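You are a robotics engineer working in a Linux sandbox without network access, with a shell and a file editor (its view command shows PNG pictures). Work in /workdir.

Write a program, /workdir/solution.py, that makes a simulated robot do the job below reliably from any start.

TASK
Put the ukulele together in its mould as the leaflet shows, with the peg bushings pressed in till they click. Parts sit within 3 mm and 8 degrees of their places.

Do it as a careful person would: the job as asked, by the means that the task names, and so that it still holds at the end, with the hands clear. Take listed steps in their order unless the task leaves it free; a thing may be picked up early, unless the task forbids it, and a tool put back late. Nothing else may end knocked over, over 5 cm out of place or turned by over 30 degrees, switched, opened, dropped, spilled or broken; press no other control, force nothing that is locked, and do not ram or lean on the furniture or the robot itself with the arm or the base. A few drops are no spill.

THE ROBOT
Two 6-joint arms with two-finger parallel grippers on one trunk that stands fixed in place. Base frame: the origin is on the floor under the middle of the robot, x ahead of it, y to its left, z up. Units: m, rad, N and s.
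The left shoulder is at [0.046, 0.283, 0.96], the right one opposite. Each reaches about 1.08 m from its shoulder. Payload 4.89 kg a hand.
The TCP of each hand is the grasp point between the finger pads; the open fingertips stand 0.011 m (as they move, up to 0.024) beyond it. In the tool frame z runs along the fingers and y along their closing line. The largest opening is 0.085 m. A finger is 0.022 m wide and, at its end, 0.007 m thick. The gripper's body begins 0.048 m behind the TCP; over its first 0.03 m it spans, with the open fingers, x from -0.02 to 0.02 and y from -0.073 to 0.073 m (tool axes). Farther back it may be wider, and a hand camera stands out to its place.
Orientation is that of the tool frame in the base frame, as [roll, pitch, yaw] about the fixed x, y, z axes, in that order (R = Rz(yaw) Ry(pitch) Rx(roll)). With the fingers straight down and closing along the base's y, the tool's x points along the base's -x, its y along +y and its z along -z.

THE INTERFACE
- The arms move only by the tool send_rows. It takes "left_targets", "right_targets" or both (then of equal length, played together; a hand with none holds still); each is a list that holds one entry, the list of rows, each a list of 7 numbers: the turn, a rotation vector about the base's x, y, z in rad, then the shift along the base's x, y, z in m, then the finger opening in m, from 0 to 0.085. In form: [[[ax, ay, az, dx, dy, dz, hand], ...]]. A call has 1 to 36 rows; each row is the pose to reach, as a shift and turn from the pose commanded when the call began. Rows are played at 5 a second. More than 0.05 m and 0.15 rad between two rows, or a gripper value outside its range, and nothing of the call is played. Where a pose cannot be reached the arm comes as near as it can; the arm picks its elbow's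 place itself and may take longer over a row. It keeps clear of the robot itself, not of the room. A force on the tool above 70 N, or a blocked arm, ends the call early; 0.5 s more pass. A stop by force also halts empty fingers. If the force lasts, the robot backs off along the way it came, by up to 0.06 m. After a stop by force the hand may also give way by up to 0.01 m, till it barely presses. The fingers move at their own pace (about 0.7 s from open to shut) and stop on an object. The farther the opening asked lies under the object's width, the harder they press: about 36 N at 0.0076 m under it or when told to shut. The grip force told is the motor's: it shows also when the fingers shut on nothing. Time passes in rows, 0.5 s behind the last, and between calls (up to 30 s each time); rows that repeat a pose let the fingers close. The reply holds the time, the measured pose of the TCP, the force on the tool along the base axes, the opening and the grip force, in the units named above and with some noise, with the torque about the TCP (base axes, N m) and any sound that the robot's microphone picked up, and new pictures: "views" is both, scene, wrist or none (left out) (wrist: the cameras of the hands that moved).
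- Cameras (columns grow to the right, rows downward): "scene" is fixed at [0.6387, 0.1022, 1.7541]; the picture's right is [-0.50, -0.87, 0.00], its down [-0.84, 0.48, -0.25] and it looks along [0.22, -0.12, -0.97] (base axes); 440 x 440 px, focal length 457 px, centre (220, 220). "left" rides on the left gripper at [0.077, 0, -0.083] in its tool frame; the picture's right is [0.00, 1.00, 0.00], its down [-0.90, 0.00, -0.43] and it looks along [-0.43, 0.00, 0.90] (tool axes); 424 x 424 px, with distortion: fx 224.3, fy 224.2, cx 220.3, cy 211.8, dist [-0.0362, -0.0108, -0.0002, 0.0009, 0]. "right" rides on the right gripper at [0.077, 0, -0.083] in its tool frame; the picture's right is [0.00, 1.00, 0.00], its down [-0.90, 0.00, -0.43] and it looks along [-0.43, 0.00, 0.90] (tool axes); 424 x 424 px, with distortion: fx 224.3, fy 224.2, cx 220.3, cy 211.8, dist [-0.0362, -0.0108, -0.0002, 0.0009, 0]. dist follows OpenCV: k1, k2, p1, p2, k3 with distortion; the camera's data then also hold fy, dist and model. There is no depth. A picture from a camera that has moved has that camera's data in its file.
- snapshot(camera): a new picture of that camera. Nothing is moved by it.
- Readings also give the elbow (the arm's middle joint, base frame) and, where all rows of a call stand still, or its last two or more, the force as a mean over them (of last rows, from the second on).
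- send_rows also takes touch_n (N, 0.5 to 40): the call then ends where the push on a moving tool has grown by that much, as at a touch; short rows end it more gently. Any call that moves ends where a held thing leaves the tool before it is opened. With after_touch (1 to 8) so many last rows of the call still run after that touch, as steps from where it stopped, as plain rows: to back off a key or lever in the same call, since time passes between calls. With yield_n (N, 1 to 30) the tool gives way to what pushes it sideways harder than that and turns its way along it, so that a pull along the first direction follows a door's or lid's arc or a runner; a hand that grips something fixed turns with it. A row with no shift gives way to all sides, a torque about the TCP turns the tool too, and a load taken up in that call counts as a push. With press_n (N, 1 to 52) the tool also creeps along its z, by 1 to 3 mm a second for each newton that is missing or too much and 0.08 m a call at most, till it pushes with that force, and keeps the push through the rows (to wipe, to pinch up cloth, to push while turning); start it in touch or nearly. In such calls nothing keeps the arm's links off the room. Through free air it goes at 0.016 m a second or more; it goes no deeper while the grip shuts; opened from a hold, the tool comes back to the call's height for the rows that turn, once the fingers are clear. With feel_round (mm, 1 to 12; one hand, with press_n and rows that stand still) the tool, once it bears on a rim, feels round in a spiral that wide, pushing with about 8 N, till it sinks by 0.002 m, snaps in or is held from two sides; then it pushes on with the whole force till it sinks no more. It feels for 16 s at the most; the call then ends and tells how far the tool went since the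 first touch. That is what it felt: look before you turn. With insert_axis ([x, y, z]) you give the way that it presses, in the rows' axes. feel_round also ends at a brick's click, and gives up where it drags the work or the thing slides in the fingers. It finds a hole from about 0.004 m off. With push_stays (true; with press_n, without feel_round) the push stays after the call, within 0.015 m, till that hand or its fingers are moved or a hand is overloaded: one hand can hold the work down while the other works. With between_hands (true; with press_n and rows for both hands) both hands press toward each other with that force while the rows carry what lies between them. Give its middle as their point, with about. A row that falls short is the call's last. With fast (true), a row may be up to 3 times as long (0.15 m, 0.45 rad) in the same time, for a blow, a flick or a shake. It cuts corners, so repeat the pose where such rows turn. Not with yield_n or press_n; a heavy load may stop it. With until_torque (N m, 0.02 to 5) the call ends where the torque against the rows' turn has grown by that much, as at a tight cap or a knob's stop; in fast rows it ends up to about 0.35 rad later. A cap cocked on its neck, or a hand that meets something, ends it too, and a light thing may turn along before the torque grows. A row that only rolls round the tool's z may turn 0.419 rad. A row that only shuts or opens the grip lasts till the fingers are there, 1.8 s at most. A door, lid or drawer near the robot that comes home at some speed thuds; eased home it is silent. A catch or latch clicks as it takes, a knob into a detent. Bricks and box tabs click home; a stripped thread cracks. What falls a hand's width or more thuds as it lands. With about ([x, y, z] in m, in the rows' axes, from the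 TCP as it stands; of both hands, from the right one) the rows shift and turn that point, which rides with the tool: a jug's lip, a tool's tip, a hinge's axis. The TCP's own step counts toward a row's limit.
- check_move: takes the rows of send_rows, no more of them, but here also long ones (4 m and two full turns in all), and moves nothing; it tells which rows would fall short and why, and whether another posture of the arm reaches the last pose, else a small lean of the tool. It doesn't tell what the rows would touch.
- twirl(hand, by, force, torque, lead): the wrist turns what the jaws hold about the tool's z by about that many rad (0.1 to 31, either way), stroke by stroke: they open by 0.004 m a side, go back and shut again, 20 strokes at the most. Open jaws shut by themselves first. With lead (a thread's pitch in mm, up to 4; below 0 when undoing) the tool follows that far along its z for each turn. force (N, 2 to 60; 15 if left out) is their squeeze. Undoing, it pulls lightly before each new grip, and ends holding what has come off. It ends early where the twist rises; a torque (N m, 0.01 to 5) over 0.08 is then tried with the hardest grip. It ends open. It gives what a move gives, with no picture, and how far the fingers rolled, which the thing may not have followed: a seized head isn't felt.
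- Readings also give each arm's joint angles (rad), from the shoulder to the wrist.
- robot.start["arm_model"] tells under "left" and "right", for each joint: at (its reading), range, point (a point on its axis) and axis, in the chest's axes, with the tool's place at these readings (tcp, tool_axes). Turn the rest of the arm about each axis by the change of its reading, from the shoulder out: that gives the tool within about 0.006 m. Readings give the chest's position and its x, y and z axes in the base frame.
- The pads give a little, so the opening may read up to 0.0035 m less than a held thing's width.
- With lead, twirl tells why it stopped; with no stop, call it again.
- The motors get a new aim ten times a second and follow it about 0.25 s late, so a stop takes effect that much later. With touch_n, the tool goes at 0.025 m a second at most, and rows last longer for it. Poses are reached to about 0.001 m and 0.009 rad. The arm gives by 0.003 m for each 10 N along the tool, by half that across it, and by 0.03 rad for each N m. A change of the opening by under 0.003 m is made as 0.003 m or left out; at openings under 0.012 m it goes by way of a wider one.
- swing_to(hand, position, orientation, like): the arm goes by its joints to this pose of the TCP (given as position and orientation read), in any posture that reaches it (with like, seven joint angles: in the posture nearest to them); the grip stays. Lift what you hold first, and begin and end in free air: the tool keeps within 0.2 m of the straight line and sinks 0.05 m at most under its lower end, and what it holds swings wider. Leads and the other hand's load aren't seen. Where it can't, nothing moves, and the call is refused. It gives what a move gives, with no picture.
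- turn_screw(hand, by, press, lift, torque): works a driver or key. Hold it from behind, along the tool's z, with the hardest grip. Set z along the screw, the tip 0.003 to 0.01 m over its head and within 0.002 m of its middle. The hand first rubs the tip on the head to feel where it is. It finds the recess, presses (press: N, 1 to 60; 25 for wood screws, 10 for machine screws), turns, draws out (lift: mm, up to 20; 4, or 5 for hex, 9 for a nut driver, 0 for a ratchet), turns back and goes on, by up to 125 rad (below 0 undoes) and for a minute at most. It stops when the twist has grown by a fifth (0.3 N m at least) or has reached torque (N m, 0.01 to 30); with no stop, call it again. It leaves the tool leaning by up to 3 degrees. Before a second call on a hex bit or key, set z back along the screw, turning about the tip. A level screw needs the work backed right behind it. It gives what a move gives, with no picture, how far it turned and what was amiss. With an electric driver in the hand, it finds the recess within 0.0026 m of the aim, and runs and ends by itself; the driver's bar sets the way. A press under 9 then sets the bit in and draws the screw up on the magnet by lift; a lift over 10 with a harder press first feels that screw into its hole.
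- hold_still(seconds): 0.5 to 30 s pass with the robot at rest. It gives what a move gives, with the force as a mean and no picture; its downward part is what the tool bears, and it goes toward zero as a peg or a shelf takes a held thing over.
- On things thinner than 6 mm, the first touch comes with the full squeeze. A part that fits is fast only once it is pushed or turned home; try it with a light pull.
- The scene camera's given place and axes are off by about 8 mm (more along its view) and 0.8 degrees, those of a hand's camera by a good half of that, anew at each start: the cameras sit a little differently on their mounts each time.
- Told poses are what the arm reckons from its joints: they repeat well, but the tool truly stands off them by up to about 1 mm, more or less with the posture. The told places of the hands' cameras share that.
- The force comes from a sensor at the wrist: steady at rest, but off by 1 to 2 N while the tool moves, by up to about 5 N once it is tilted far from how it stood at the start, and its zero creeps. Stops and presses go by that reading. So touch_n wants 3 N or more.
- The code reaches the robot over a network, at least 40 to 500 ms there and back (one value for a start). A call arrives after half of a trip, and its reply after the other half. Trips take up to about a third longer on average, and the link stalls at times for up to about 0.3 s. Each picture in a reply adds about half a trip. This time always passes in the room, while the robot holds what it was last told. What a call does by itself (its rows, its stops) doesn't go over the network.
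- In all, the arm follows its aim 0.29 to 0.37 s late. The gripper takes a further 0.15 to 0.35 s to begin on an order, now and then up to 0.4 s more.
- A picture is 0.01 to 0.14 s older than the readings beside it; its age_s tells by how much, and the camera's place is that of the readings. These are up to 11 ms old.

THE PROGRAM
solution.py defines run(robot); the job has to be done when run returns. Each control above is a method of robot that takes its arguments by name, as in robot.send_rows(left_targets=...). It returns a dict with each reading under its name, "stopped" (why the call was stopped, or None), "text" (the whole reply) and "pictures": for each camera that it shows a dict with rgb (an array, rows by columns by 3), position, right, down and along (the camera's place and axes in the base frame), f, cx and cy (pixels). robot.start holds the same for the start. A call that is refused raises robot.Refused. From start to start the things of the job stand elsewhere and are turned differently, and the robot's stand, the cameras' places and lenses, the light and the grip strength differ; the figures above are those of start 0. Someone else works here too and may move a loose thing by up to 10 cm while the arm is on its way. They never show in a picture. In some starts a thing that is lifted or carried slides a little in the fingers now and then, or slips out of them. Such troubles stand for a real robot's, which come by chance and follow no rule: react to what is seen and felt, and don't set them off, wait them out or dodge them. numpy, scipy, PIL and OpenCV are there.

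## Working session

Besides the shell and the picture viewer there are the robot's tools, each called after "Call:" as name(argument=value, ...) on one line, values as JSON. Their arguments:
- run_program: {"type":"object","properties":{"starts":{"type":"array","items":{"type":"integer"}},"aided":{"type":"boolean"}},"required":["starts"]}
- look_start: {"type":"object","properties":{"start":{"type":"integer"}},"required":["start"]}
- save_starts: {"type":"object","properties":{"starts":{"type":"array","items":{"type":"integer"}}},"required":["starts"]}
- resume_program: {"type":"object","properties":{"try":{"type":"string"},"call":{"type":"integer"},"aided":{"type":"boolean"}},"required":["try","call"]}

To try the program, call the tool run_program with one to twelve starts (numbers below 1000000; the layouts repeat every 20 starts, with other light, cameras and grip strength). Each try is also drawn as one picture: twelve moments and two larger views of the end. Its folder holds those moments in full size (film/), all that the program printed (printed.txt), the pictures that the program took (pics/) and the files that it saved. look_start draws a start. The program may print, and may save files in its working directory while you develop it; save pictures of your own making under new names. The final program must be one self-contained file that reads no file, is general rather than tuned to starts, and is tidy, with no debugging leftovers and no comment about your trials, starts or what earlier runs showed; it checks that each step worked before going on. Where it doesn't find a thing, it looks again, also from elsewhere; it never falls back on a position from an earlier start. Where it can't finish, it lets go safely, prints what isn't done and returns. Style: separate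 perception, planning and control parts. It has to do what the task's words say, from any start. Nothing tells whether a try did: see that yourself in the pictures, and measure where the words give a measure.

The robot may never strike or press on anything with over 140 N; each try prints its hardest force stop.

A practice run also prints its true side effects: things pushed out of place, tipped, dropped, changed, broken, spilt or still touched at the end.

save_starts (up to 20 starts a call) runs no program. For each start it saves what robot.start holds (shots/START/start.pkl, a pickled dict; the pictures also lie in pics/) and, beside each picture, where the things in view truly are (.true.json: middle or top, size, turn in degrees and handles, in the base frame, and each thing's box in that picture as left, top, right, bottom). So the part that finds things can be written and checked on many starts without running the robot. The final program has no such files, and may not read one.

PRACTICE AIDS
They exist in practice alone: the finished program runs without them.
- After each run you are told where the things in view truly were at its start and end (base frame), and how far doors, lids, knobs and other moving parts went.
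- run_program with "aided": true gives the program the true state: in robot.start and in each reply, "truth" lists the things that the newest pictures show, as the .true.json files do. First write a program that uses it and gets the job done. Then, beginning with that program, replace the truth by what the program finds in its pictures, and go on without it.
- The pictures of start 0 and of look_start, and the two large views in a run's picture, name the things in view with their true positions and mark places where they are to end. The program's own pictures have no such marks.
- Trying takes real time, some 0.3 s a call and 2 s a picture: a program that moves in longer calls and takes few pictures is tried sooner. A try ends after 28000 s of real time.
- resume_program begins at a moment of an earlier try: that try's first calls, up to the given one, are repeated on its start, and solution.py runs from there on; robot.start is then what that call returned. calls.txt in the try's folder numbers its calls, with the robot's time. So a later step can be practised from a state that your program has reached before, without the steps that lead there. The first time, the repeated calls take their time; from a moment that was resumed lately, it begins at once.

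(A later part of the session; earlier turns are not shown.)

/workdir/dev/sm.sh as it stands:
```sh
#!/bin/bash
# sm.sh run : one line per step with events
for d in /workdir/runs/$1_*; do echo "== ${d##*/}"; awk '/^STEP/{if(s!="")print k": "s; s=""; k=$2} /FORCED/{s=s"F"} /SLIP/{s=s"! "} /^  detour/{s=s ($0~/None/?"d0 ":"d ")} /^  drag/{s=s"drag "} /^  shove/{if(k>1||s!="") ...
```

```bash
cd /workdir/dev; cat src/t_job.py
```

```text
@dataclass
class Hold:
    """A part in a hand; 'up' is the direction, in the tool's frame, in which it was lifted."""
    arm: Arm
    thing: Thing
    grip: Grip
    up: np.ndarray

    @property
    def pose(self):
        return self.arm.pose @ self.grip.tool.inv

    @property
    def bulk(self):
        return self.arm.bulk(self.grip.tool.inv(part_cloud(self.thing.kind)))

    def keys(self, step):
        return self.grip.tool.inv(np.c_[np.array(step.keys) * MM, np.zeros(len(step.keys))])


HOVER = 2.5
ROUNDS, PATIENCE = 26, 12
STRADDLE = 7.5 * MM
SURVEY = {"left": [(-280, -190), (-290, 10), (-190, 85), (-80, 85), (30, 0), (-70, -200)],
          "right": [(190, -190), (175, 10), (55, -10), (50, -215)]}


class Job:
    """The assembly, step by step."""

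    def __init__(self, robot):
        self.robot = robot
        self.arms = {side: Arm(robot, side) for side in ("left", "right")}
        self.models = {side: arm.model for side, arm in self.arms.items()}
        self.bench = self.working = self.hold = None

    # ---- getting about

    def relief(self):
        return self.bench.relief(without=self.hold and self.hold.thing)

    def airspace(self):
        """What a hand has to clear in flight; things that are not of the kit count as 6 cm high."""
        return Relief(self.bench.floor + 0.06, self.bench.pieces())

    def hover(self, arm, pose):
        """Flies the empty hand to the pose, or as near to it as is clear and in reach."""
        arm.fly(arm.model.in_reach(clear_of(self.relief(), pose, arm.bulk(), 0.011)), self.airspace())

    def approach(self, arm, pose):
        """Brings the empty hand to a pose near by, over everything if it has to turn."""
        if abs(arm.model.posture(pose)[5] - arm.model.posture(arm.aim)[5]) > 0.15:
            self.hover(arm, pose)
        arm.sidle(pose)

    def draw_out(self, least=0.0):
        """Lifts the held part out of whatever it sticks in. If it has jammed there, the hand lets go of it."""
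        arm, kind = self.hold.arm, self.hold.thing.kind
        sunk = max(least, -self.relief().clearance(self.hold.pose(part_cloud(kind))))
        if sunk > 2 * MM and arm.feel(arm.model.in_reach(arm.aim.shifted(Z * sunk), 0.3).p - arm.aim.p, force=15):
            self.release()
            raise Trouble(f"the {kind.name} has jammed")

    def carry(self, target):
        """Takes the held part to where the tool has this pose, slowly and low over the bench."""
        arm, thing, bench = self.hold.arm, self.hold.thing, self.bench
        relief = Relief(bench.floor, bench.pieces(without=thing) + [bench.mould(piece) for piece in bench.CLUTTER])
        path = np.array([arm.aim.p, target.p]) if thing.kind.stand else even_path(bench, relief, arm.aim.p, target.p)
        arm.move(low_route(arm.model, relief, arm.aim, target, path, self.hold.bulk))

    def park(self, arm):
        spot_below = np.r_[arm.model.base[:2] + (0.55, 0), self.bench.floor + 0.04]
        arm.fly(vantage(arm.model, spot_below, 0.3), self.airspace())

    def nearer_side(self, point):
        return "left" if point[1] > self.bench.mould.p[1] - 0.075 else "right"

    def use(self, side):
        """Clears the bench for this arm."""
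        if self.working not in (None, side):
            self.park(self.arms[self.working])
        self.working = side
        return self.arms[side]

    # ---- looking

    def view(self, side, point, distance):
        arm = self.use(side)
        self.hover(arm, vantage(arm.model, point, distance))
        return arm.look()

    def overview(self, side, shift=0):
        """Pictures of this arm's half of the bench."""
        return [self.view(side, self.bench.mould(np.array([u + shift, v + shift, 25]) * MM), 0.23) for u, v in SURVEY[side]]

    def locate_mould(self):
        """The mould as the scene camera has it. If it doesn't show, the hands draw back for another look."""
        scene = self.robot.start["pictures"]["scene"]
        for needed in (1.35, 1.3, 1.15):
            mould, score = find_mould(Picture(scene, told_pose(scene)))
            if score > needed:
                return mould
            for arm in self.arms.values():
                arm.go(arm.aim.shifted((-0.05, 0.06 * np.sign(arm.model.base[1]), 0.02)))
            scene = self.robot.snapshot(camera="scene")["pictures"]["scene"]
        raise Trouble("the mould is not to be seen")

    def survey(self):
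        """Finds the mould, calibrates both hand cameras on it, and finds the parts."""
        self.bench, pictures = Bench(self.locate_mould()), []
        for side, arm in self.arms.items():
            views = self.overview(side)
            arm.mount, mould, fit = calibrate(views, self.bench.mould)
            if fit.match < 0.55:
                raise Trouble("the hand's camera does not find the mould")
            if not pictures:
                self.bench = Bench(mould)
            arm.correct(self.bench.mould.p - mould.p)
            arm.model.floor = self.bench.floor
            for picture in views:
                picture.tool = picture.tool.shifted(arm.offset)
                picture.aim(arm.mount)
            pictures += views
        self.bench.take_stock(pictures)
        if any(map(self.bench.missing, self.bench.SEARCH_ORDER)):
            self.bench.take_stock(self.overview("right", -35) + self.overview("left", 35))

    def views_round(self, kind, point, phase=0):
        """Three pictures of the place where a part may lie, from directions that turn with the phase (degrees)."""
        side = self.nearer_side(point)
        self.use(side).asked = WIDEST
        point = np.r_[point[:2], self.bench.relief().height(point, 10) + 0.005]
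        return [self.view(side, point + 0.04 * heading((angle + phase) * DEG), 0.155 + kind.radius / 2)
                for angle in (70, 190, 310)]

    def look_for(self, kind, seat, last, pictures):
        """Finds a missing part: in the pictures of its last pose if it is there, else anywhere on the bench."""
        bench = self.bench
        score, thing = best_find(pictures, kind, bench, last, seat, 0.11) if pictures else (0, None)
        for shift, enough in ((15, SURE), (-25, LIKELY)):
            if score < enough:
                wide = self.overview(self.working, shift) + self.overview(other_side(self.working), shift)
                for pose in sightings(wide, kind, bench, *bench.area, 4):
                    if score < SURE:
                        other = best_find(self.views_round(kind, pose(kind.middle), shift), kind, bench, pose, seat, 0.035)
                        score, thing = max((score, thing), other, key=lambda entry: entry[0])
        if score < FAINT:
            raise Trouble(f"no {kind.name} is to be found")
        bench.add(thing)
        return thing

    def look_closely(self, arm, thing, tool):
        """Measures a loose thing once more, from behind the pose that is to take it."""
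        pictures = []
        if thing.kind.is_long:
            self.hover(arm, looking(thing.middle, 0.09 + thing.kind.radius, tool.R))
            pictures.append(arm.look())
        elif thing.astray:
            pictures.append(self.view(arm.side, thing.middle, 0.13))
        self.hover(arm, stepped_back(tool, 0.015))
        pose = relocate(thing, pictures + [arm.look()], self.bench)
        if pose is None and len(self.bench.tried(thing)) < 2:
            raise Trouble(f"the {thing.kind.name} does not show where it was")
        thing.pose = pose or thing.pose

    def sight(self):
        """Measures how the part sits in the fingers. Returns the picture, with the part hidden."""
        arm, kind, grip = self.hold.arm, self.hold.thing.kind, self.hold.grip
        picture = arm.look()
        pose = measure_held(picture, kind, self.hold.pose, grip.point, arm.pose.R @ self.hold.up)
        if pose is None:
            raise Trouble(f"the {kind.name} is not in the fingers")
        self.hold.grip = Grip(grip.pinch, pose.inv @ arm.pose)
        picture.hide(pose, kind.pieces)
        return picture

    def find_seat(self, pictures, step, host, place, thing):
        """The pose that a part should take, as these pictures have it; 'place' is that pose in its host."""
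        point = host.pose(place.p)
        for picture in pictures:
            cover(picture, [other for other in self.bench.things if other not in (host, thing)], point[2] + step.sunk * MM)
        shape = step.landmarks or (host.kind.shape if host.kind is MOULD else host.kind.shape.on_any_ground)
        return measure_host(pictures, shape, host.pose, point) @ place

    def seated_pose(self, picture, step, host, thing):
        """The pose in which a picture shows the part in its seat; None if it doesn't."""
        kind, around, picture = step.kind, picture.twin(), picture.twin()
        around.hide(host.pose @ step.seat, kind.pieces)
        seat = self.find_seat([around], step, host, step.seat, thing)
        cover(picture, [other for other in self.bench.things if other is not thing], seat(kind.corners)[:, 2].max())
        pose = measure_seated(picture, step, seat)
        if pose is None or np.linalg.norm(pose(kind.corners) - seat(kind.corners), axis=1).max() > 2.5 * MM:
            return None
        return pose

    # ---- taking a part and setting it down

    def pinch(self, arm, thing, grip, pose):
        """Closes the fingers on the thing, which is at this pose."""
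        arm.fingers(0)
        least = 1.5 * MM if thing.astray or not grip.pinch.steady else max(grip.width - 3.5 * MM, grip.width / 2)
        if not least < arm.opening < grip.width + 2.5 * MM:
            raise Trouble(f"the fingers missed the {thing.kind.name}")
        self.hold = Hold(arm, thing, Grip(grip.pinch, pinched(grip, pose.inv @ arm.pose)), way_out(arm.pose) @ arm.pose.R)
        arm.holds = True

    def take(self, arm, thing, grip):
        """Takes a loose thing from above. For a stray one that lies low, the fingertips feel for the ground."""
        arm.asked, relief = grip.opening, self.bench.relief(without=thing)
        self.bench.note_try(thing, thing.pose @ grip.tool)
        self.look_closely(arm, thing, thing.pose @ grip.tool)
        tool = thing.pose @ grip.tool
        arm.sidle(clear_of(self.relief(), tool, arm.bulk(), 5 * MM))
        room = relief.clearance(tool(arm.bulk()))
        deeper = room + 1.5 * MM if thing.astray and room < 2 * MM else 0.0
        if arm.feel(tool.p - arm.aim.p - Z * deeper, force=4):
            if arm.pose.p[2] > tool.p[2] + (1.5 + thing.astray) * MM:
                raise Trouble(f"the fingers met something at the {thing.kind.name}")
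            arm.go(arm.aim.shifted(Z * 0.7 * MM))
        elif thing.kind.pocket and not thing.astray:
            arm.settle(tool, grip.tool.inv(grip.point)[None], 0.25 * MM, along=tool.R[:, 1])
        self.pinch(arm, thing, grip, thing.pose)
        if thing.astray:
            self.draw_out(6 * MM)

    def release(self):
        hold, self.hold = self.hold, None
        hold.thing.pose = hold.arm.held_at @ hold.grip.tool.inv
        hold.arm.loosen()

    def set_down(self, tool):
        """Carries the held part to where the tool has this pose, lowers it till it bears, and lets go."""
        arm = self.hold.arm
        self.carry(clear_of(self.relief(), tool, self.hold.bulk, 6 * MM))
        arm.feel(Z * (tool.p[2] - arm.aim.p[2] - 3 * MM), force=2.5, pace=0.002)
        self.release()

    def rise(self, arm):
        """Lifts the open hand off what it has set down."""
        arm.go(arm.model.in_reach(arm.aim.shifted(way_out(arm.aim) * 0.02), 0.3), 0.008)

    def let_go(self, planner):
        """Sets down what is held, where it came from if that is in reach, and lifts the hand clear."""
        arm = self.hold.arm if self.hold else self.arms[self.working]
        try:
            if arm.holds:
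                grip = self.hold.grip
                stops = [stop for stop in (self.hold.thing.pose, *planner.stops) if planner.setting(arm.side, grip, stop) < np.inf]
                self.set_down(stops[0] @ grip.tool if stops else arm.aim.shifted(-Z * self.relief().clearance(arm.aim(self.hold.bulk))))
        except Trouble as trouble:
            print(f"{planner.kind.name}: {trouble}")
        if self.hold:
            self.release()
        elif not arm.asked:
            arm.loosen()
        self.rise(arm)

    def ferry(self, arm, brace, plan):
        """Takes a brace aslant and sets it down on the free bench."""
        arm.asked, way = plan.opening, way_out(plan.tool) * 0.016
        self.approach(arm, plan.tool.shifted(way))
        if arm.feel(-way):
            arm.go(arm.aim.shifted(Z * 0.7 * MM))
        arm.fingers(0)
        if not 4 * MM < arm.opening < 14 * MM:
            raise Trouble(f"the fingers missed the {brace.kind.name}")
        self.hold, arm.holds = Hold(arm, brace, Grip(brace.kind.pinches[0], brace.pose.inv @ arm.pose), -Z), True
        self.set_down(plan.landing.shifted(-Z * 3 * MM))
        arm.fingers(0.022)

    def shove(self, arm, thing, poses, drags=False):
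        """Moves a part along the bench with the shut fingers; to drag it, they keep pressing on its top."""
        self.approach(arm, poses[0].shifted(Z * 0.012))
        if arm.feel(-Z * (0.017 if drags else 0.012)) and drags:
            arm.push(4, len(poses), poses[-1])
            arm.ease_off()
        elif not drags:
            arm.play(poses[1:], touch_n=12)
        thing.pose = thing.pose.shifted((arm.pose.p - poses[0].p) * (1, 1, 0))

    def bring_near(self, brace):
        """Brings a brace that lies too far off for a square grip nearer to the free bench, if there is a way."""
        model = self.models["left"]
        for has_looked in (False, True):
            ferry = plan_ferry(self.bench, model, brace)
            shove = None if ferry else plan_shove(self.bench, model, brace)
            if not ferry and not shove:
                return False
            arm, tool = self.use("left"), ferry.tool if ferry else shove[0]
            arm.asked = ferry.opening if ferry else 0.0
            if not has_looked:
                self.bench.note_try(brace, tool)
                self.look_closely(arm, brace, tool)
        if ferry:
            self.ferry(arm, brace, ferry)
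        else:
            self.shove(arm, brace, shove)
        return True

    def go_round(self, thing, planner):
        """Takes a part and sets it down in a better pose, if there is a way."""
        if plan := planner.detour():
            self.take(self.use(plan.side), thing, plan.grip)
            self.set_down(plan.goal @ self.hold.grip.tool)
        return bool(plan)

    def sweep(self, thing, planner):
        """Slides a part to a better place, if there is a way."""
        if plan := planner.sweep():
            arm = self.use(plan.side)
            arm.asked = 0.0
            self.bench.note_try(thing, plan.poses[0])
            self.hover(arm, plan.poses[0])
            self.shove(arm, thing, plan.poses, plan.drags)
        return bool(plan)

    def restage(self, thing, planner):
        """Brings a part that can't go to its seat as it lies into a better pose."""
        if not (lies_far(self.bench, thing) and self.bring_near(thing)
                or self.go_round(thing, planner) or self.sweep(thing, planner)):
            raise Trouble(f"there is no way to take the {thing.kind.name}")

    def hand_over(self, plan):
        """Passes the held part to the other hand."""
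        giver, taker, thing = self.hold.arm, self.arms[plan.side], self.hold.thing
        self.carry(plan.meeting @ self.hold.grip.tool)
        self.sight()
        pose = self.hold.pose
        tool = pose @ plan.grip.tool
        near = backed(tool, 0.05)
        if pose.apart(plan.meeting)[1] > 8 * DEG or not taker.model.reaches(tool, near):
            raise Trouble(f"the {thing.kind.name} has turned in the fingers")
        taker.asked = plan.grip.opening + RELEASE_GAP
        taker.fly(self.aside(taker, near), self.airspace())
        try:
            taker.move(straight(taker.aim, near, 0.03) + straight(near, tool, 0.008))
            self.pinch(taker, thing, plan.grip, pose)
        except Trouble:
            self.withdraw(taker)
            raise
        self.working = plan.side
        self.withdraw(giver)
        taker.fingers(0)

    @staticmethod
    def aside(arm, pose):
        """A pose above this one and toward the arm's own side."""
        return arm.model.in_reach(pose.shifted((0, 0.13 * np.sign(arm.model.base[1]), 0.07)))

    def withdraw(self, arm):
        """Takes a hand away from a part that the other one holds."""
        arm.fingers(0.02)
        away = backed(arm.aim, 0.05)
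        arm.move(straight(arm.aim, away, 0.015) + straight(away, self.aside(arm, away), 0.03))
        self.park(arm)

    # ---- putting it in

    def lower(self, step, seat, width):
        """Lowers the held part from over its seat. Returns whether it went in."""
        arm, grip = self.hold.arm, self.hold.grip
        tool = seat @ grip.tool
        depth = max(step.drop * MM, overlap(tool, (grip.width, grip.slack), self.relief())) if step.drop else -1.5 * MM

        def is_in():
            x, y, z = self.hold.pose.p - seat.p
            return z + max(0.0, np.hypot(x, y) - MM) < (depth if step.drop else step.early * MM) + 1.5 * MM

        over = (seat @ (step.lead or Pose()) @ grip.tool).shifted(Z * (step.entry + HOVER) * MM)
        arm.sidle(over)
        arm.settle(over, self.hold.keys(step), step.play * MM)
        if step.lead and (arm.feel(-Z * step.entry * MM, pace=0.002) or arm.play([tool.shifted(Z * HOVER * MM)], touch_n=6)):
            return False
        for force in (3, 6) if step.drop else (4,):
            arm.feel(Z * (tool.p[2] + depth - arm.aim.p[2]), force=force, pace=0.002)
            if is_in():
                break
        if not is_in() and step.nudge:
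            arm.push(step.nudge, 8)
            if step.kind is PEG and self.hold.thing.astray:
                self.twist_in(is_in)
            if not is_in():
                arm.feel_round(width)
                arm.push(step.nudge, 5)
            arm.ease_off()
        if step.kind is NUT and abs(drift := seat.inv(self.hold.pose.p)[1]) > MM:
            arm.feel(-seat.R[:, 1] * drift, force=8)
        return is_in()

    def twist_in(self, is_in):
        """Turns a peg to and fro on its slot, till it drops in."""
        arm, axis = self.hold.arm, Pose(self.hold.pose.p)
        local = axis.inv @ arm.aim
        for angle in np.array([1, 2, 1, 0, -1, -2, -3, -4, -2, 0, 2, 3, 4, 2, 0]) * 6 * DEG:
            end = axis @ Pose(R=turn(Z * angle)) @ local
            if not is_in() and arm.model.reaches(end):
                arm.push(4, 5, end)

    def rock_in(self, step, seat, short):
        """Rocks a brace into its notches, feeling for the far one's back. Returns whether it went in."""
        arm, grip = self.hold.arm, self.hold.grip
        plan = plan_rocking(arm.model, step.kind, seat, grip, short)
        if not plan:
            raise Trouble(f"the {step.kind.name} cannot be brought to its seat")
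        entry, way, onward = plan
        arm.sidle(entry[0])
        arm.settle(entry[0], self.hold.keys(step), step.play * MM)
        unloaded = arm.force[2]
        arm.go(entry[1], 1.2 * MM)
        if not arm.feel(onward * (short + 3.5) * MM, force=4, pace=MM):
            return False
        miss = onward * (onward @ (arm.pose.p - way[0].p))
        if arm.play([pose.shifted(miss) for a, b in zip(way, way[1:]) for pose in straight(a, b, 1.2 * MM)]):
            return False
        bears = arm.feel(Z * ((seat @ grip.tool).p[2] - arm.aim.p[2] - 4.5 * MM), force=9, pace=0.002)
        return (bears or arm.force[2] > unloaded + 2.5) and (self.hold.pose.p - seat.p)[2] < 1.3 * MM

    def insert(self, step, host, place):
        """Carries the held part over its seat and lowers it in. Returns the seat."""
        arm, thing, relief = self.hold.arm, self.hold.thing, self.relief()
        for attempt in range(2 if thing.kind in BRACES else 4):
            pictures = []
            for back, *aside in step.views:
                view = stepped_back(host.pose @ place @ self.hold.grip.tool, (step.entry + HOVER) * MM, back * MM)
                view = view.shifted(host.pose.R[:, :2] @ aside * MM)
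                view = arm.model.in_reach(clear_of(relief, view, self.hold.bulk, 5 * MM), 0.1)
                if attempt or pictures:
                    arm.sidle(view)
                else:
                    self.carry(view)
                pictures.append(self.sight())
            seat = self.find_seat(pictures, step, host, place, thing)
            if self.rock_in(step, seat, 2.2 + attempt) if thing.kind in BRACES else self.lower(step, seat, 1 + attempt):
                return seat
            self.draw_out()
        raise Trouble(f"the {thing.kind.name} does not go in")

    def shake_down(self, arm):
        """Sways a bushing that has caught on the rim of its hole till it drops in under the fingertips."""
        middle = arm.aim
        for offset in (0, 1, -1, 0, 1.5, -1.5, 0.5, -0.5):
            arm.fingers(STRADDLE)
            if arm.opening < STRADDLE + 2.5 * MM:
                arm.go(middle)
                return
            start = middle.shifted(ahead(middle) * offset * MM)
            arm.move([start.shifted(Z * MM), start])
            arm.fingers(0.017)
            arm.move([start.shifted(start.R[:, 1] * y * MM) for y in (1, 2, 3, 3.5, 3.5, 1, -1, -2, -3, -3.5, -3.5, 0)])
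        raise Trouble("the bushing does not drop into its hole")

    def press_home(self, arm, seat):
        """Presses on a bushing's flange, a fingertip to each side of the post, till it clicks or stands flush."""
        over, heights = arm.aim, []
        for force in (34, 40, 46):
            arm.feel(-Z * 0.008, pace=0.002)
            heights.append(arm.pose(hand_cloud(round(STRADDLE / MM))[0])[:, 2].min() - seat(BUSHING.corners)[:, 2].max())
            clicked = heights[-1] < heights[0] - 1.3 * MM
            if not clicked and heights[-1] < 4.5 * MM:
                clicked = "snap" in arm.push(force, 9)
                arm.ease_off()
            arm.fingers(0.014)
            arm.go(over, 0.004)
            if clicked:
                return
            arm.fingers(STRADDLE)
        if heights[-1] > 0:
            raise Trouble("the bushing did not click")

    def inspect(self, arm, step, host, thing):
        """Looks whether the part sits in its seat."""
        relief, kind = self.relief(), step.kind
        above = clear_of(relief, arm.aim, arm.bulk(), 0.012)
        if kind.is_long:
            arm.go(above, 0.015)
            picture = self.view(arm.side, thing.middle, 0.09 + kind.radius)
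        else:
            arm.sidle(clear_of(relief, stepped_back(above, 0), arm.bulk(), 0.012))
            picture = arm.look()
        pose = self.seated_pose(picture, step, host, thing)
        if pose is None:
            raise Trouble(f"the {kind.name} does not show in its place")
        thing.pose = pose
        self.bench.blot(thing, [picture])

    def fit(self, step, thing, host, plan):
        """Takes a part, puts it in and checks that it sits."""
        if plan.fetch:
            self.take(self.use(other_side(plan.side)), thing, plan.fetch)
            self.hand_over(plan)
        else:
            self.take(self.use(plan.side), thing, plan.grip)
        arm = self.hold.arm
        seat = self.insert(step, host, host.pose.inv @ plan.goal)
        self.release()
        thing.pose = seat
        if step.kind is BUSHING:
            self.shake_down(arm)
            self.press_home(arm, seat)
        thing.seated = True
        self.inspect(arm, step, host, thing)

    # ---- a whole step

    def look_again(self, step, host, thing):
        """Finds a part anew, be it in its seat or anywhere else."""
        kind, seat, bench = step.kind, host.pose @ step.seat, self.bench
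        bench.things.remove(thing)
        pictures = self.views_round(kind, thing.middle, 40 * len(bench.tried(thing)[1:]))
        if np.hypot(*(thing.middle - seat(kind.middle))[:2]) < 0.05 and (thing.seated or kind is not BUSHING):
            poses = list(filter(None, (self.seated_pose(picture, step, host, thing) for picture in pictures)))
            if len(poses) > 1:
                bench.things.append(Thing(kind, poses[0].toward(poses[1], 0.5), seated=True))
                bench.blot(bench.things[-1], pictures[:1])
                return bench.things[-1]
        found = self.look_for(kind, seat, thing.pose, pictures)
        found.pose = read_like(kind, found.pose, thing.pose)
        return found

    def next_part(self, step, host):
        """A loose part for the step. One that has not been seen yet is looked for."""
        for thing in self.bench.of_kind(step.kind, False):
            return thing
        self.bench.album = []
        return self.look_for(step.kind, host.pose @ step.seat, None, [])

    def do(self, step):
        """Seats one part. Whenever something goes wrong, it lets go, looks again and starts afresh.

        After every second vain try at a part where it lies, it is first slid elsewhere.
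        """
        host, mishaps, self.bench.tries = self.bench.of_kind(step.host, True)[0], 0, []
        thing = self.next_part(step, host)
        self.bench.blot(thing)
        for _ in range(ROUNDS):
            planner = Planner(self.bench, self.models, thing, step, host.pose)
            try:
                if len(planner.tried) % 3 < 2 or not self.sweep(thing, planner):
                    if plan := planner.direct(thing.pose):
                        return self.fit(step, thing, host, plan)
                    self.restage(thing, planner)
                self.rise(self.arms[self.working])
            except Trouble as trouble:
                print(f"{step.kind.name}: {trouble}")
                self.let_go(planner)
                mishaps += 1
            thing = self.look_again(step, host, thing)
            if thing.seated:
                return
            if mishaps == PATIENCE:
                break
        raise Trouble(f"the {step.kind.name} could not be put in")

    def stand_clear(self):
        if self.bench and self.working:
            self.park(self.arms[self.working])


def run(robot):
    job, steps = Job(robot), leaflet()
    try:
        job.survey()
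        while steps:
            job.do(steps[0])
            steps.pop(0)
    except Trouble as trouble:
        print(f"Stopped: {trouble}. Not put in: {', '.join(step.kind.name for step in steps)}.")
    try:
        job.stand_clear()
    except Trouble as trouble:
        print(f"The hand is not clear: {trouble}.")
```

```bash
cd /workdir/dev; cat src/h_bench.py src/i_astray.py; ./sm.sh 045 | cut -c1-900
```

```text
MOUNT_PRIOR = np.array([4, 4, 8, 7, 7, 7]) * MM
FEW_EDGES = 12


def fit_fingers(picture):
    """How a hand's camera sits, from the look of its fingers alone, as a twist of the mount."""
    views = [(picture, finger_edges(picture.opening), lambda twist: CAMERA_MOUNT.nudged(twist).inv)]
    sideways = (-7, -3.5, 0, 3.5, 7)
    starts = [np.r_[x, y, z, 0, 0, 0] * MM for x in sideways for y in sideways for z in (-14, -7, 0, 7, 14)]
    fits = [fit_edges(views, MOUNT_PRIOR * (1, 1, 1, 0, 0, 0), (4, 2), start) for start in starts]
    fits = [fit_edges(views, MOUNT_PRIOR, (3, 2, 1.5), fit.values) for fit in sorted(fits, key=lambda f: -f.match)[:8]]
    return max(fits, key=lambda fit: fit.match).values


def calibrate(pictures, mould):
    """Finds how a hand's camera sits, and where the mould stands, from several views of it."""
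    fingers = [picture.twin(uncovered=True) for picture in pictures[:3]]
    twist = fit_fingers(fingers[0])
    for picture in pictures:
        picture.aim(CAMERA_MOUNT.nudged(twist))
    middle = mould(MOULD.middle)
    stances = [standing(MOULD, mould.p[2] + step) for step in np.arange(-30, 31, 7.5) * MM]
    yaws = mould.yaw + np.arange(-4, 4.1, 0.5) * DEG
    mould = Search(pictures, MOULD, middle - 0.045, middle + 0.045).best(stances, yaws=yaws)[0][1]
    views = [(picture, finger_edges(picture.opening), lambda v: CAMERA_MOUNT.nudged(v[:6]).inv) for picture in fingers]
    views += [(picture, MOULD.shape,
               lambda v, tool=picture.tool: (tool @ CAMERA_MOUNT.nudged(v[:6])).inv @ mould.nudged(v[6:]))
              for picture in pictures]
    fit = fit_edges(views, np.r_[MOUNT_PRIOR, sureness(5, 5, 0.03, 1)], (6, 4, 3, 2, 1.5, 1.5), np.r_[twist, np.zeros(6)])
    found = mould.nudged(fit.values[6:])
    return CAMERA_MOUNT.nudged(fit.values[:6]), Pose.level(found.p, found.yaw), fit


@dataclass(eq=False)
class Thing:
    """Something on the bench. A part is 'astray' if it doesn't stand as the kit is laid out."""
    kind: Kind
    pose: Pose
    seated: bool = False
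    astray: bool = False

    @property
    def shape(self):
        return self.kind.look(self.pose) if self.astray else self.kind.shape.above(self.kind.pocket)

    @property
    def middle(self):
        return self.pose(self.kind.middle)

    @property
    def pieces(self):
        return [self.pose(piece) for piece in self.kind.pieces]


class Relief:
    """How high things stand on the bench, as a map."""

    def __init__(self, floor, pieces):
        corners = np.concatenate(pieces)[:, :2]
        self.corner, self.size = corners.min(0) - 0.09, np.int32((np.ptp(corners, axis=0) + 0.18) / MM)
        self.heights = np.full(self.size[::-1], floor, np.float32)
        for piece in sorted(pieces, key=lambda piece: piece[:, 2].max()):
            outline = cv2.convexHull(np.int32((piece[:, :2] - self.corner) / MM * 16))
            cv2.fillConvexPoly(self.heights, outline, float(max(piece[:, 2].max(), floor)), shift=4)
        self.widened = {0: self.heights}

    def height(self, points, margin_mm=0):
        """The height of the highest thing within the margin of each point, or the lowest for a margin below 0."""
        if margin_mm not in self.widened:
            form = cv2.MORPH_ELLIPSE if margin_mm <= 10 else cv2.MORPH_RECT
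            widen = cv2.dilate if margin_mm > 0 else cv2.erode
            self.widened[margin_mm] = widen(self.heights, cv2.getStructuringElement(form, (2 * abs(margin_mm) + 1,) * 2))
        cells = np.clip(np.rint((points[..., :2] - self.corner) / MM).astype(int), 0, self.size - 1)
        return self.widened[margin_mm][cells[..., 1], cells[..., 0]]

    def clearance(self, points, margin_mm=0):
        return float(np.min(points[..., 2] - self.height(points, margin_mm)))


def cover(picture, things, level):
    """Hides what the things cover of all that lies under this level."""
    picture.hide(Pose(), [np.maximum(piece, (-9, -9, level)) for thing in things for piece in thing.pieces
                          if piece[:, 2].max() > level + 1.5 * MM], margin=1)


def best_views(pictures, point, count=3):
    return sorted(pictures, key=lambda picture: -picture.view_of(point))[:count]


def lying_frame(kind, pose):
    """Axes at a brace's middle, with y along it toward the robot's left and z up, and its half sizes."""
    along = pose.R[:, 1] * np.sign(pose.R[:, 1] @ (-0.4, 1, 0))
    up = max(pose.R.T[::2], key=lambda axis: abs(axis[2]))
    up = up * np.sign(up[2])
    frame = Pose(pose(kind.middle), np.c_[cross(along, up), along, up])
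    return frame, frame.inv(pose(kind.corners)).max(0)


def rested(kind, pose, ground):
    """The pose in which a brace at this place comes to rest on the ground."""
    frame, half = lying_frame(kind, pose)
    marks = np.linspace(-half[1], half[1], 81)
    heights = ground.height(frame(np.outer(marks, Y)), 1)
    slopes = np.tan(np.arange(-20, 20.1, 0.1) * DEG)
    levels = (heights - np.outer(slopes, marks)).max(1)
    best = np.argmin(levels + 1e-3 * np.abs(slopes))
    R = turn(Z * (bearing(frame.R[:, 1]) - np.pi / 2)) @ turn(X * np.arctan(slopes[best]))
    return Pose(np.r_[frame.p[:2], levels[best] + half[2]], R) @ frame.inv @ pose


def evenness(picture, kind, pose):
    """Near 1 if a brace's top has one colour from end to end, and that colour ends with it."""
    frame, half = lying_frame(kind, pose)
    marks = np.r_[np.linspace(-1, 1, 30) * (half[1] - 2.5 * MM), np.array([-1, 1]) * (half[1] + 4 * MM)]
    pixels = picture.project(frame(np.outer(marks, Y) + half * Z))
    colours, shown = picture.sample(picture.log, pixels), picture.shows(pixels)
    if shown[:30].sum() < 10:
        return 0.3
    change = colours - np.median(colours[:30][shown[:30]], axis=0)
    alike = (np.ptp(change, axis=1) < 0.12) & (np.abs(change.mean(1)) < 0.25)
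    return alike[:30][shown[:30]].mean() ** 3 * 0.6 ** np.sum(alike[30:] | ~shown[30:])


def spot(pictures, kind, bench, low, high, count, earlier=()):
    """The poses of up to count parts that stand as they are laid out, between two corners, best first."""
    prior, stances, ground = sureness(3, 0.3, kind.slant, 5), bench.stances(kind), bench.relief()
    starts = Search(pictures, kind, low, high, earlier).best(stances, count + 4)
    if kind in BRACES:
        middle = starts[0][1](kind.middle)
        near = Search(pictures, kind, middle - 0.015, middle + 0.015)
        starts += [near.best([stance])[0] for stance in stances]
    found = []
    for score, pose in starts:
        if score > 0.35:
            views = best_views(pictures, pose(kind.middle))
            for spans in [(5, 3), (3, 2, 1.5)][kind not in BRACES:]:
                pose = rested(kind, pose, ground) if kind in BRACES else pose
                pose, fit = refit(kind.shape.above(kind.pocket), pose, pivot_of(kind, pose), views, prior, spans)
            if fit.match > kind.likeness and fit.seen > 15:
                even = max(evenness(view, kind, pose) for view in views) if kind in BRACES else 1
                found.append((score * fit.match * even, pose))
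    chosen = []
    for _, pose in sorted(found, key=lambda entry: -entry[0]):
        if all(np.linalg.norm(pose(kind.middle) - other(kind.middle)) > 0.007 for other in chosen):
            chosen.append(pose)
    return chosen[:count]


class Bench:
    """What is known to stand on the bench.

    'homes' are the poses of the big parts on their stands, the 'album' shows the bench without the part
    in work, and 'tries' tell where that part lay and how the tool went for it.
    Beyond the kit, to both sides, other things may stand: the 'CLUTTER'.
    """
    SEARCH_ORDER = [SOUNDBOARD, NECK, TRAY, FRETBOARD, RACK, LONG_BRACE, SHORT_BRACE, BRIDGE, SADDLE, NUT,
                    BUSHING, PEG, PIN]
    CLUTTER = [block(-550, -215, 300, 400, 0, 45), block(410, -100, 300, 600, 0, 45)]

    def __init__(self, mould):
        self.mould, self.floor = mould, mould.p[2]
        self.things = [Thing(MOULD, mould, seated=True)]
        self.homes, self.album, self.tries = {}, [], []
        corners = self.places((-400, 300), (-320, 160))
        self.area = corners.min(0), corners.max(0)

    def of_kind(self, kind, seated):
        return [thing for thing in self.things if thing.kind is kind and thing.seated == seated]

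    def missing(self, kind):
        return (4 if kind in (PEG, BUSHING, PIN) else 1) - sum(thing.kind is kind for thing in self.things)

    def pieces(self, without=None):
        return [piece for thing in self.things if thing is not without for piece in thing.pieces]

    def relief(self, without=None):
        return Relief(self.floor, self.pieces(without))

    def places(self, along, across):
        """Points on the bench at all pairs of these distances (mm) from the mould's origin."""
        return self.mould(np.array(list(product(along, across, (0,)))) * MM)

    def stances(self, kind):
        found = [standing(kind, self.floor + rest * MM) for rest in kind.rests]
        if kind in BRACES:
            found += [standing(kind, self.floor + rest * MM, turn(Y * np.pi / 2)) for rest in (0, 8)]
        return found

    def take_stock(self, pictures):
        """Looks in the pictures for all that is missing."""
        self.album += [picture.twin() for picture in pictures]
        hidden = []
        for kind in filter(self.missing, self.SEARCH_ORDER):
            for thing in self.things:
                if thing not in hidden and (thing.kind.pinches or thing.seated):
                    hidden.append(thing)
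                    for picture in pictures:
                        picture.hide(thing.pose, thing.kind.pieces, margin=0)
            for pose in spot(pictures, kind, self, *self.area, self.missing(kind)):
                self.add(Thing(kind, pose))

    def add(self, thing):
        """Notes a part, and the stand under it. A peg hides its button, but its pocket holds that along the tray."""
        kind = thing.kind
        for tray in self.of_kind(TRAY, False):
            if kind is PEG and not thing.astray and thing.pose.p[2] > self.floor + 2 * MM:
                thing.pose = Pose.level(thing.pose.p, tray.pose.yaw)
        if kind.stand and kind not in self.homes and not thing.astray:
            self.homes[kind] = thing.pose
            self.things.append(Thing(kind.stand, Pose.level(thing.middle, self.mould.yaw).at_height(self.floor)))
        self.things.append(thing)

    def blot(self, thing, newer=()):
        """Takes a part's place out of the album, and adds newer pictures of it."""
        for picture in self.album:
            picture.hide(thing.pose, thing.kind.pieces)
        self.album += newer

    def note_try(self, thing, tool):
        self.tries.append((copy(thing), tool))

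    def tried(self, thing):
        """The poses in which the tool has gone for a part that still lies as it did then."""
        return [tool for then, tool in self.tries
                if np.linalg.norm(then.middle - thing.middle) < 6 * MM and abs(then.pose.tilt - thing.pose.tilt) < 0.4]

    def is_cluttered(self, point):
        place = self.mould.inv(point)[:2]
        return any(np.all((piece.min(0)[:2] < place) & (place < piece.max(0)[:2])) for piece in self.CLUTTER)


def relocate(thing, pictures, bench):
    """The pose of a loose thing that should still lie where it was; None if it doesn't."""
    kind = thing.kind
    for picture in pictures:
        cover(picture, [other for other in bench.things if other is not thing], thing.pose(kind.corners)[:, 2].max())
    yaw = 0 if kind.is_round and abs(thing.pose.R[2, 2]) > 0.9 else 2
    pose, fit = refit(thing.shape, thing.pose, pivot_of(kind, thing.pose), pictures,
                      sureness(2, 0.45, kind.slant, yaw), (6, 4, 2.5, 1.5, 1.5)[2 * thing.astray:])
    return pose if fit.match > 0.5 - 0.1 * thing.astray and fit.seen > 10 else None


def agreement(picture, shape, pose, span=1.0):
    """The share of a part's edges that show within a span (pixels); its ends count as much as its sides."""
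    placed = picture.camera.inv @ pose
    edges = shape(placed.inv.p)
    edges = edges.only(picture.shows(picture.pixels(placed(edges.point))))
    if len(edges.point) < 3:
        return 0.0
    edges, shares = balanced(edges)
    offset, weight = picture.find_edges(*picture.normals(edges, placed), edges.tint, max(span, 1.5))
    return float(shares @ ((np.abs(offset) < span) & (weight > 0.2)) / shares.sum())


def measure_held(picture, kind, expected, point, up):
    """The pose of a part that should be in the fingers, though it may have slid; None if it doesn't show.

    'up' is the direction in which the part was lifted off its ground; its place is surest that way.
    If the fingers hide it, it is taken to be where they pinched it.
    """
    across = picture.tool.R[:, 1]
    pivot = Pose(expected(point), np.c_[cross(across, up), across, up])
    shape, local = kind.in_hand or kind.shape.on_any_ground, pivot.inv @ expected
    roll, pitch = (2, 2) if kind is PIN else (0.5, 0.25 if kind in BRACES else 0.8)
    prior = np.array([1.5 * MM, 0.5 * MM, 0.4 * MM, roll * DEG, pitch * DEG, 0.5 * DEG])
    pose, fit = refit(shape, expected, pivot, [picture], prior, (4, 3, 2, 1.5, 1.5))
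    if fit.seen < FEW_EDGES:
        return expected
    best = agreement(picture, shape, pose)
    if best < 0.8:
        pitches = range(-30, 31, 3) if kind in (PIN, *BRACES) else (0, -3, 3)
        slides = [np.array([x * MM, 0, z * MM, 0, pitch * DEG, 0])
                  for x, z, pitch in product(range(-8, 9, 2), (0, -2, -4, -6), pitches)]
        slides.sort(key=lambda slide: np.linalg.norm(slide * (10, 0, 10, 0, 0.3, 0))
                    - agreement(picture, shape, pivot.nudged(slide) @ local, 2.5))
        needed = max(best + 0.15, 0.85) if best > 0.45 else 0.6
        loose = prior + (0, 0, 0.8 * MM, 0, 1.2 * DEG, 0)
        for slide in slides[:6]:
            moved = pivot.nudged(slide)
            other, fit = refit(shape, moved @ local, moved, [picture], loose, (3, 2, 1.5, 1.5))
            if fit.seen >= FEW_EDGES and (score := agreement(picture, shape, other)) > needed:
                pose, best, needed = other, score, score + 0.02
    return pose if best > 0.45 else None


def measure_host(pictures, shape, pose, point):
    """Where a seated part is, as these pictures have it, most surely near the point."""
    prior, pivot = sureness(1.2, 0.6, 0.15, 0.3), Pose(point, pose.R)
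    found, fit = refit(shape, pose, pivot, pictures, prior, (4, 3, 2, 1.5, 1.5))
    for angle in np.arange(6) * np.pi / 3:
        if fit.match < 0.8:
            other = refit(shape, pose, pivot, pictures, prior, (3, 2, 1.5, 1.5), np.r_[heading(angle) * 2 * MM, 0, 0, 0])
            if other[1].match > fit.match + 0.1:
                found, fit = other
    return found if fit.match > 0.4 and fit.seen > 10 else pose


def shows_dot(picture, seat):
    """Whether the pale dot on a pin's head shows within two millimetres of where it belongs."""
    steps = np.arange(-2, 2.1, 0.5) * MM
    shifts = np.array(list(product(steps, steps, (0,))))
    marks = np.array([0 * Z] + [3 * heading(angle) for angle in np.arange(8) * np.pi / 4]) + PIN_DOT * Z
    light = picture.sample(picture.log, picture.project(seat(marks * MM) + shifts[:, None])).mean(2)
    return np.max(light[:, 0] - light[:, 1:].max(1)) > 0.35


def measure_seated(picture, step, seat):
    """The pose of a part that should be in its seat; None if it doesn't show there."""
    kind = step.kind
    if kind is PIN:
        return seat if shows_dot(picture, seat) else None
    yaw = 0 if kind.is_round else 2
    shape = kind.shape.above(step.sunk).on_any_ground
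    pose = refit(shape, seat, pivot_of(kind, seat), [picture], sureness(1.5, 0.5, 0.3, yaw), (4, 3, 2, 1.5, 1.5))[0]
    return pose if agreement(picture, shape, pose) > 0.68 else None


# How well a part that is found anew has to match: plainly, surely, likely and at the least.
PLAIN, SURE, LIKELY, FAINT = 0.88, 0.78, 0.62, 0.45


def middle_over_origin(kind, pose):
    return pose.shifted(-pose(kind.middle) * (1, 1, 0))


def climb(pictures, kind, pose, earlier):
    """Raises and tilts a pose, in ever smaller steps, toward where the part shows best."""
    middle = pose(kind.middle)
    reach, tilt = 0.012 + kind.radius / 5, min(0.3, 0.014 / kind.radius)
    near = Search(pictures, kind, middle - reach, middle + reach, earlier)
    for scale in (1, 1, 0.5, 0.25):
        pivot = pivot_of(kind, pose)
        twists = np.array(list(product((0,), (0,), *[(0, -1, 1)] * 3, (0,)))) * (0, 0, 0.007, tilt, tilt, 0) * scale
        stances = [middle_over_origin(kind, pivot.nudged(twist) @ pivot.inv @ pose) for twist in twists]
        pose = near.best(stances, yaws=np.array([0, -0.3, 0.3]) * tilt * scale, anyhow=True)[0][1]
    return pose


def likeness(pictures, thing):
    """How well a thing shows, as a mean over the pictures that have it in view."""
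    shape = thing.shape if thing.astray else thing.shape.on_any_ground
    shares = [agreement(picture, shape, thing.pose) for picture in pictures if picture.view_of(thing.middle)]
    return sum(shares) / max(len(shares), 1.5)


def is_borne(kind, pose, ground, slack, sunk=0.0):
    """Whether a part in this pose neither floats over the ground nor sticks in it."""
    points = pose(part_cloud(kind))
    return (ground.clearance(points, 3) < slack
            and np.percentile(points[:, 2] - ground.height(points, -2), 20) > -slack - sunk)


def leanings(kind):
    """The turns in which a part may lie with one end or side propped up."""
    signs = (1,) if kind.turns == 2 and not kind.is_round else (1, -1)
    for R, sign in product(kind.lies[:1] if kind.stand else kind.lies, signs):
        for along, size in zip(R.T, np.ptp(kind.corners, axis=0)):
            for rise in np.arange(0.013, min(0.6 * size, 0.075), 0.014) if abs(along[2]) < 0.5 and size > 0.025 else ():
                yield turn(unit(cross(Z, along)) * sign * np.arcsin(rise / size)) @ R


def sightings(pictures, kind, bench, low, high, count, propped=False):
    """Poses between two corners in which a part may lie or lean, on any side and on any level, best first."""
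    for picture, other in product(pictures, bench.things):
        if other.kind is kind:
            picture.hide(other.pose, kind.pieces)
    ground = bench.relief()
    top = ground.height(np.stack(np.meshgrid(*map(np.arange, low[:2], high[:2], (0.005, 0.005))), -1)).max()
    levels = np.arange(bench.floor, min(top + 0.006, bench.floor + 0.074), 0.0067)
    search = Search(pictures, kind, low, high, bench.album)
    found = []
    for R in leanings(kind) if propped else kind.lies:
        stances = [standing(kind, level, R) for level in levels[::1 + propped]]
        stances = [stance for stance in stances if stance(kind.middle)[2] < top + 0.03]
        found += search.best(stances, 2 * count, anyhow=True) if stances else []
    return [pose for _, pose in sorted(found, key=lambda entry: -entry[0])
            if is_borne(kind, pose, ground, 0.008 + kind.radius / 4) and not bench.is_cluttered(pose(kind.middle))][:count]


def rolled_level(kind, pose):
    """A round part's pose, rolled about its axis so that its x is level, or a peg's y if that is nearer.

    If its axis is upright, its x comes to lie along the base's y.
    """
    if kind.is_round and abs(pose.R[2, 2]) < 0.97:
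        return pose @ Pose(R=turn(Z * wrap(bearing(pose.R[2]) - np.pi / 2, np.pi / 2 if kind.turns else 2 * np.pi)))
    return pose if kind.turns else pose @ Pose(R=turn(Z * bearing(pose.R[1])))


def read_like(kind, pose, before):
    """A bar looks the same from above and below, so on its side its top is taken to point as it did before."""
    if kind in BARS and pose.tilt > 1 and pose.R[:, 2] @ before.R[:, 2] < 0:
        return pose @ Pose(2 * kind.middle, turn(X * np.pi))
    return pose


def laid_flat(kind, pose, ground):
    """The pose, squared to the nearest way in which the part can lie and set on the ground."""
    up = max((lie[2] for lie in kind.lies), key=lambda up: up @ pose.R[2])
    R = pose.R @ turn_between(up, pose.R[2])
    pose = Pose(pose(kind.middle) - R @ kind.middle, R)
    points = pose(part_cloud(kind))
    under = points[points[:, 2] < points[:, 2].min() + 2 * MM]
    level = max(np.percentile(ground.height(under, -1), 80), ground.height(pose(kind.middle), -2))
    return pose.shifted(Z * (level - points[:, 2].min()))


def rediscover(pictures, kind, bench, last, seat, reach, propped=False):
    """The likeliest place of a part that has come to lie anyhow near its last pose, as (score, thing).

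    What shows in the album already is taken for the bench's own, and each vain try adds doubt.
    Only near its seat may the part stick in something.
    """
    ground, around = bench.relief(), last(kind.middle)
    low, high = around - reach, around + reach
    starts = sightings(pictures, kind, bench, low, high, 5, propped) + [last] * (not propped)
    guesses = [(0.08, Thing(kind, pose)) for pose in spot(pictures, kind, bench, low, high, 2, bench.album)]
    for start in starts + [seat] * bool(np.all(np.abs(seat(kind.middle) - around) < reach)):
        views, before = (best_views(group, start(kind.middle)) for group in (pictures, bench.album))

        def fitted(pose, prior):
            pose = refit(kind.look(pose), pose, pivot_of(kind, pose), views, prior, (3, 2, 1.5, 1.5))[0]
            spins = np.arange(0, 180, 8) * DEG if kind is PEG and pose.tilt < 0.2 else [0]
            things = [Thing(kind, rolled_level(kind, pose @ Pose(R=turn(Z * spin))), astray=True) for spin in spins]
            return max(things, key=lambda thing: likeness(views, thing))

        free = fitted(climb(views, kind, start, before), sureness(2, 2, 4, 3))
        guesses += [(0, free), *((0.06, fitted(laid_flat(kind, pose, ground), sureness(3, 0.4, 0.2, 5)))
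                                 for pose in (start, free.pose))]
    best, found = 0.0, None
    for bonus, thing in guesses:
        views, before = (best_views(group, thing.middle) for group in (pictures, bench.album))
        score = bonus + likeness(views, thing) - max(0.0, likeness(before, thing) - 0.3)
        score -= 0.04 * max(len(bench.tried(thing)) - 1, 0) + bench.is_cluttered(thing.middle)
        sunk = 0.025 if np.linalg.norm(thing.middle - seat(kind.middle)) < 0.018 else kind.pocket * MM * (not thing.astray)
        if score > best and is_borne(kind, thing.pose, ground, 3.5 * MM, sunk):
            best, found = score, thing
    return best, found


def best_find(*search):
    """As rediscover, but unless the part plainly lies flat it may also lean on something."""
    flat = rediscover(*search)
    return flat if flat[0] > PLAIN else max(flat, rediscover(*search, propped=True), key=lambda entry: entry[0])
== 045_start211
0: ! push push push push push push push ;1: F! ;3: F! ;6: F! ;8: ! d <fingers missed peg bus> d ;11: F! d d ;12: F! d ;13: F! d ! ;14: F! ;15: F! d ;16: F! ;18: F! <bridge pin does not sh> ;
== 045_start212
0: F! push push push push push push push push push ;2: F! ;4: F! ;6: F! ;7: F! ;10: <peg bushing does not s> F! ;12: F! d ;13: F! ;14: F! ;15: F! ;16: F! d <fingers missed bridge > d d ;17: F! ;19: F! ;
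== 045_start213
0: F! ;1: F! ;5: F! d ;6: <tuning peg does not go> d ! d0 <there is no way to tak> d0 <there is no way to tak> d0 <there is no way to tak> d0 <there is no way to tak> <PRINT TROUBLE 6 tuning> ;7: F! ;10: F! <bushing does not drop > d ;11: F! d <peg bushing does not s> <peg bushing does not s> <bushing did not click> drag d <peg bushing does not s> <fingers missed peg bus> <PRINT TROUBLE 11 peg b> ;
== 045_start214
2: F! <soundboard does not sh> ;3: F! ;4: F! ;6: F! ;9: <peg bushing does not s> ;11: ! d d d ! d d d ;12: F! d ! d ;13: F! ;14: <nut does not show wher> d F! d <nut does not show in i> ;15: <saddle does not show w> d F! d <fingers missed saddle> d <fingers missed saddle> push d0 <there is no way to tak> d0 push d <fingers missed saddle> <PRINT TROUBLE 15 saddl> ;16: ! d <bridge pin does not sh> <fingers missed bridge > d0 drag d ;
== 045_start215
0: F! ;2: F! ;4: F! ;6: F! ;7: F! <PRINT TROUBLE 7 no nec> ;
== 045_start216
0: F! ;1: F! ;4: F! ;7: F! ;9: F! ;10: F! d d d d d ;12: F! d ;13: F! ;14: F! ;15: F! <fingers missed saddle> ;19: F! ;
```

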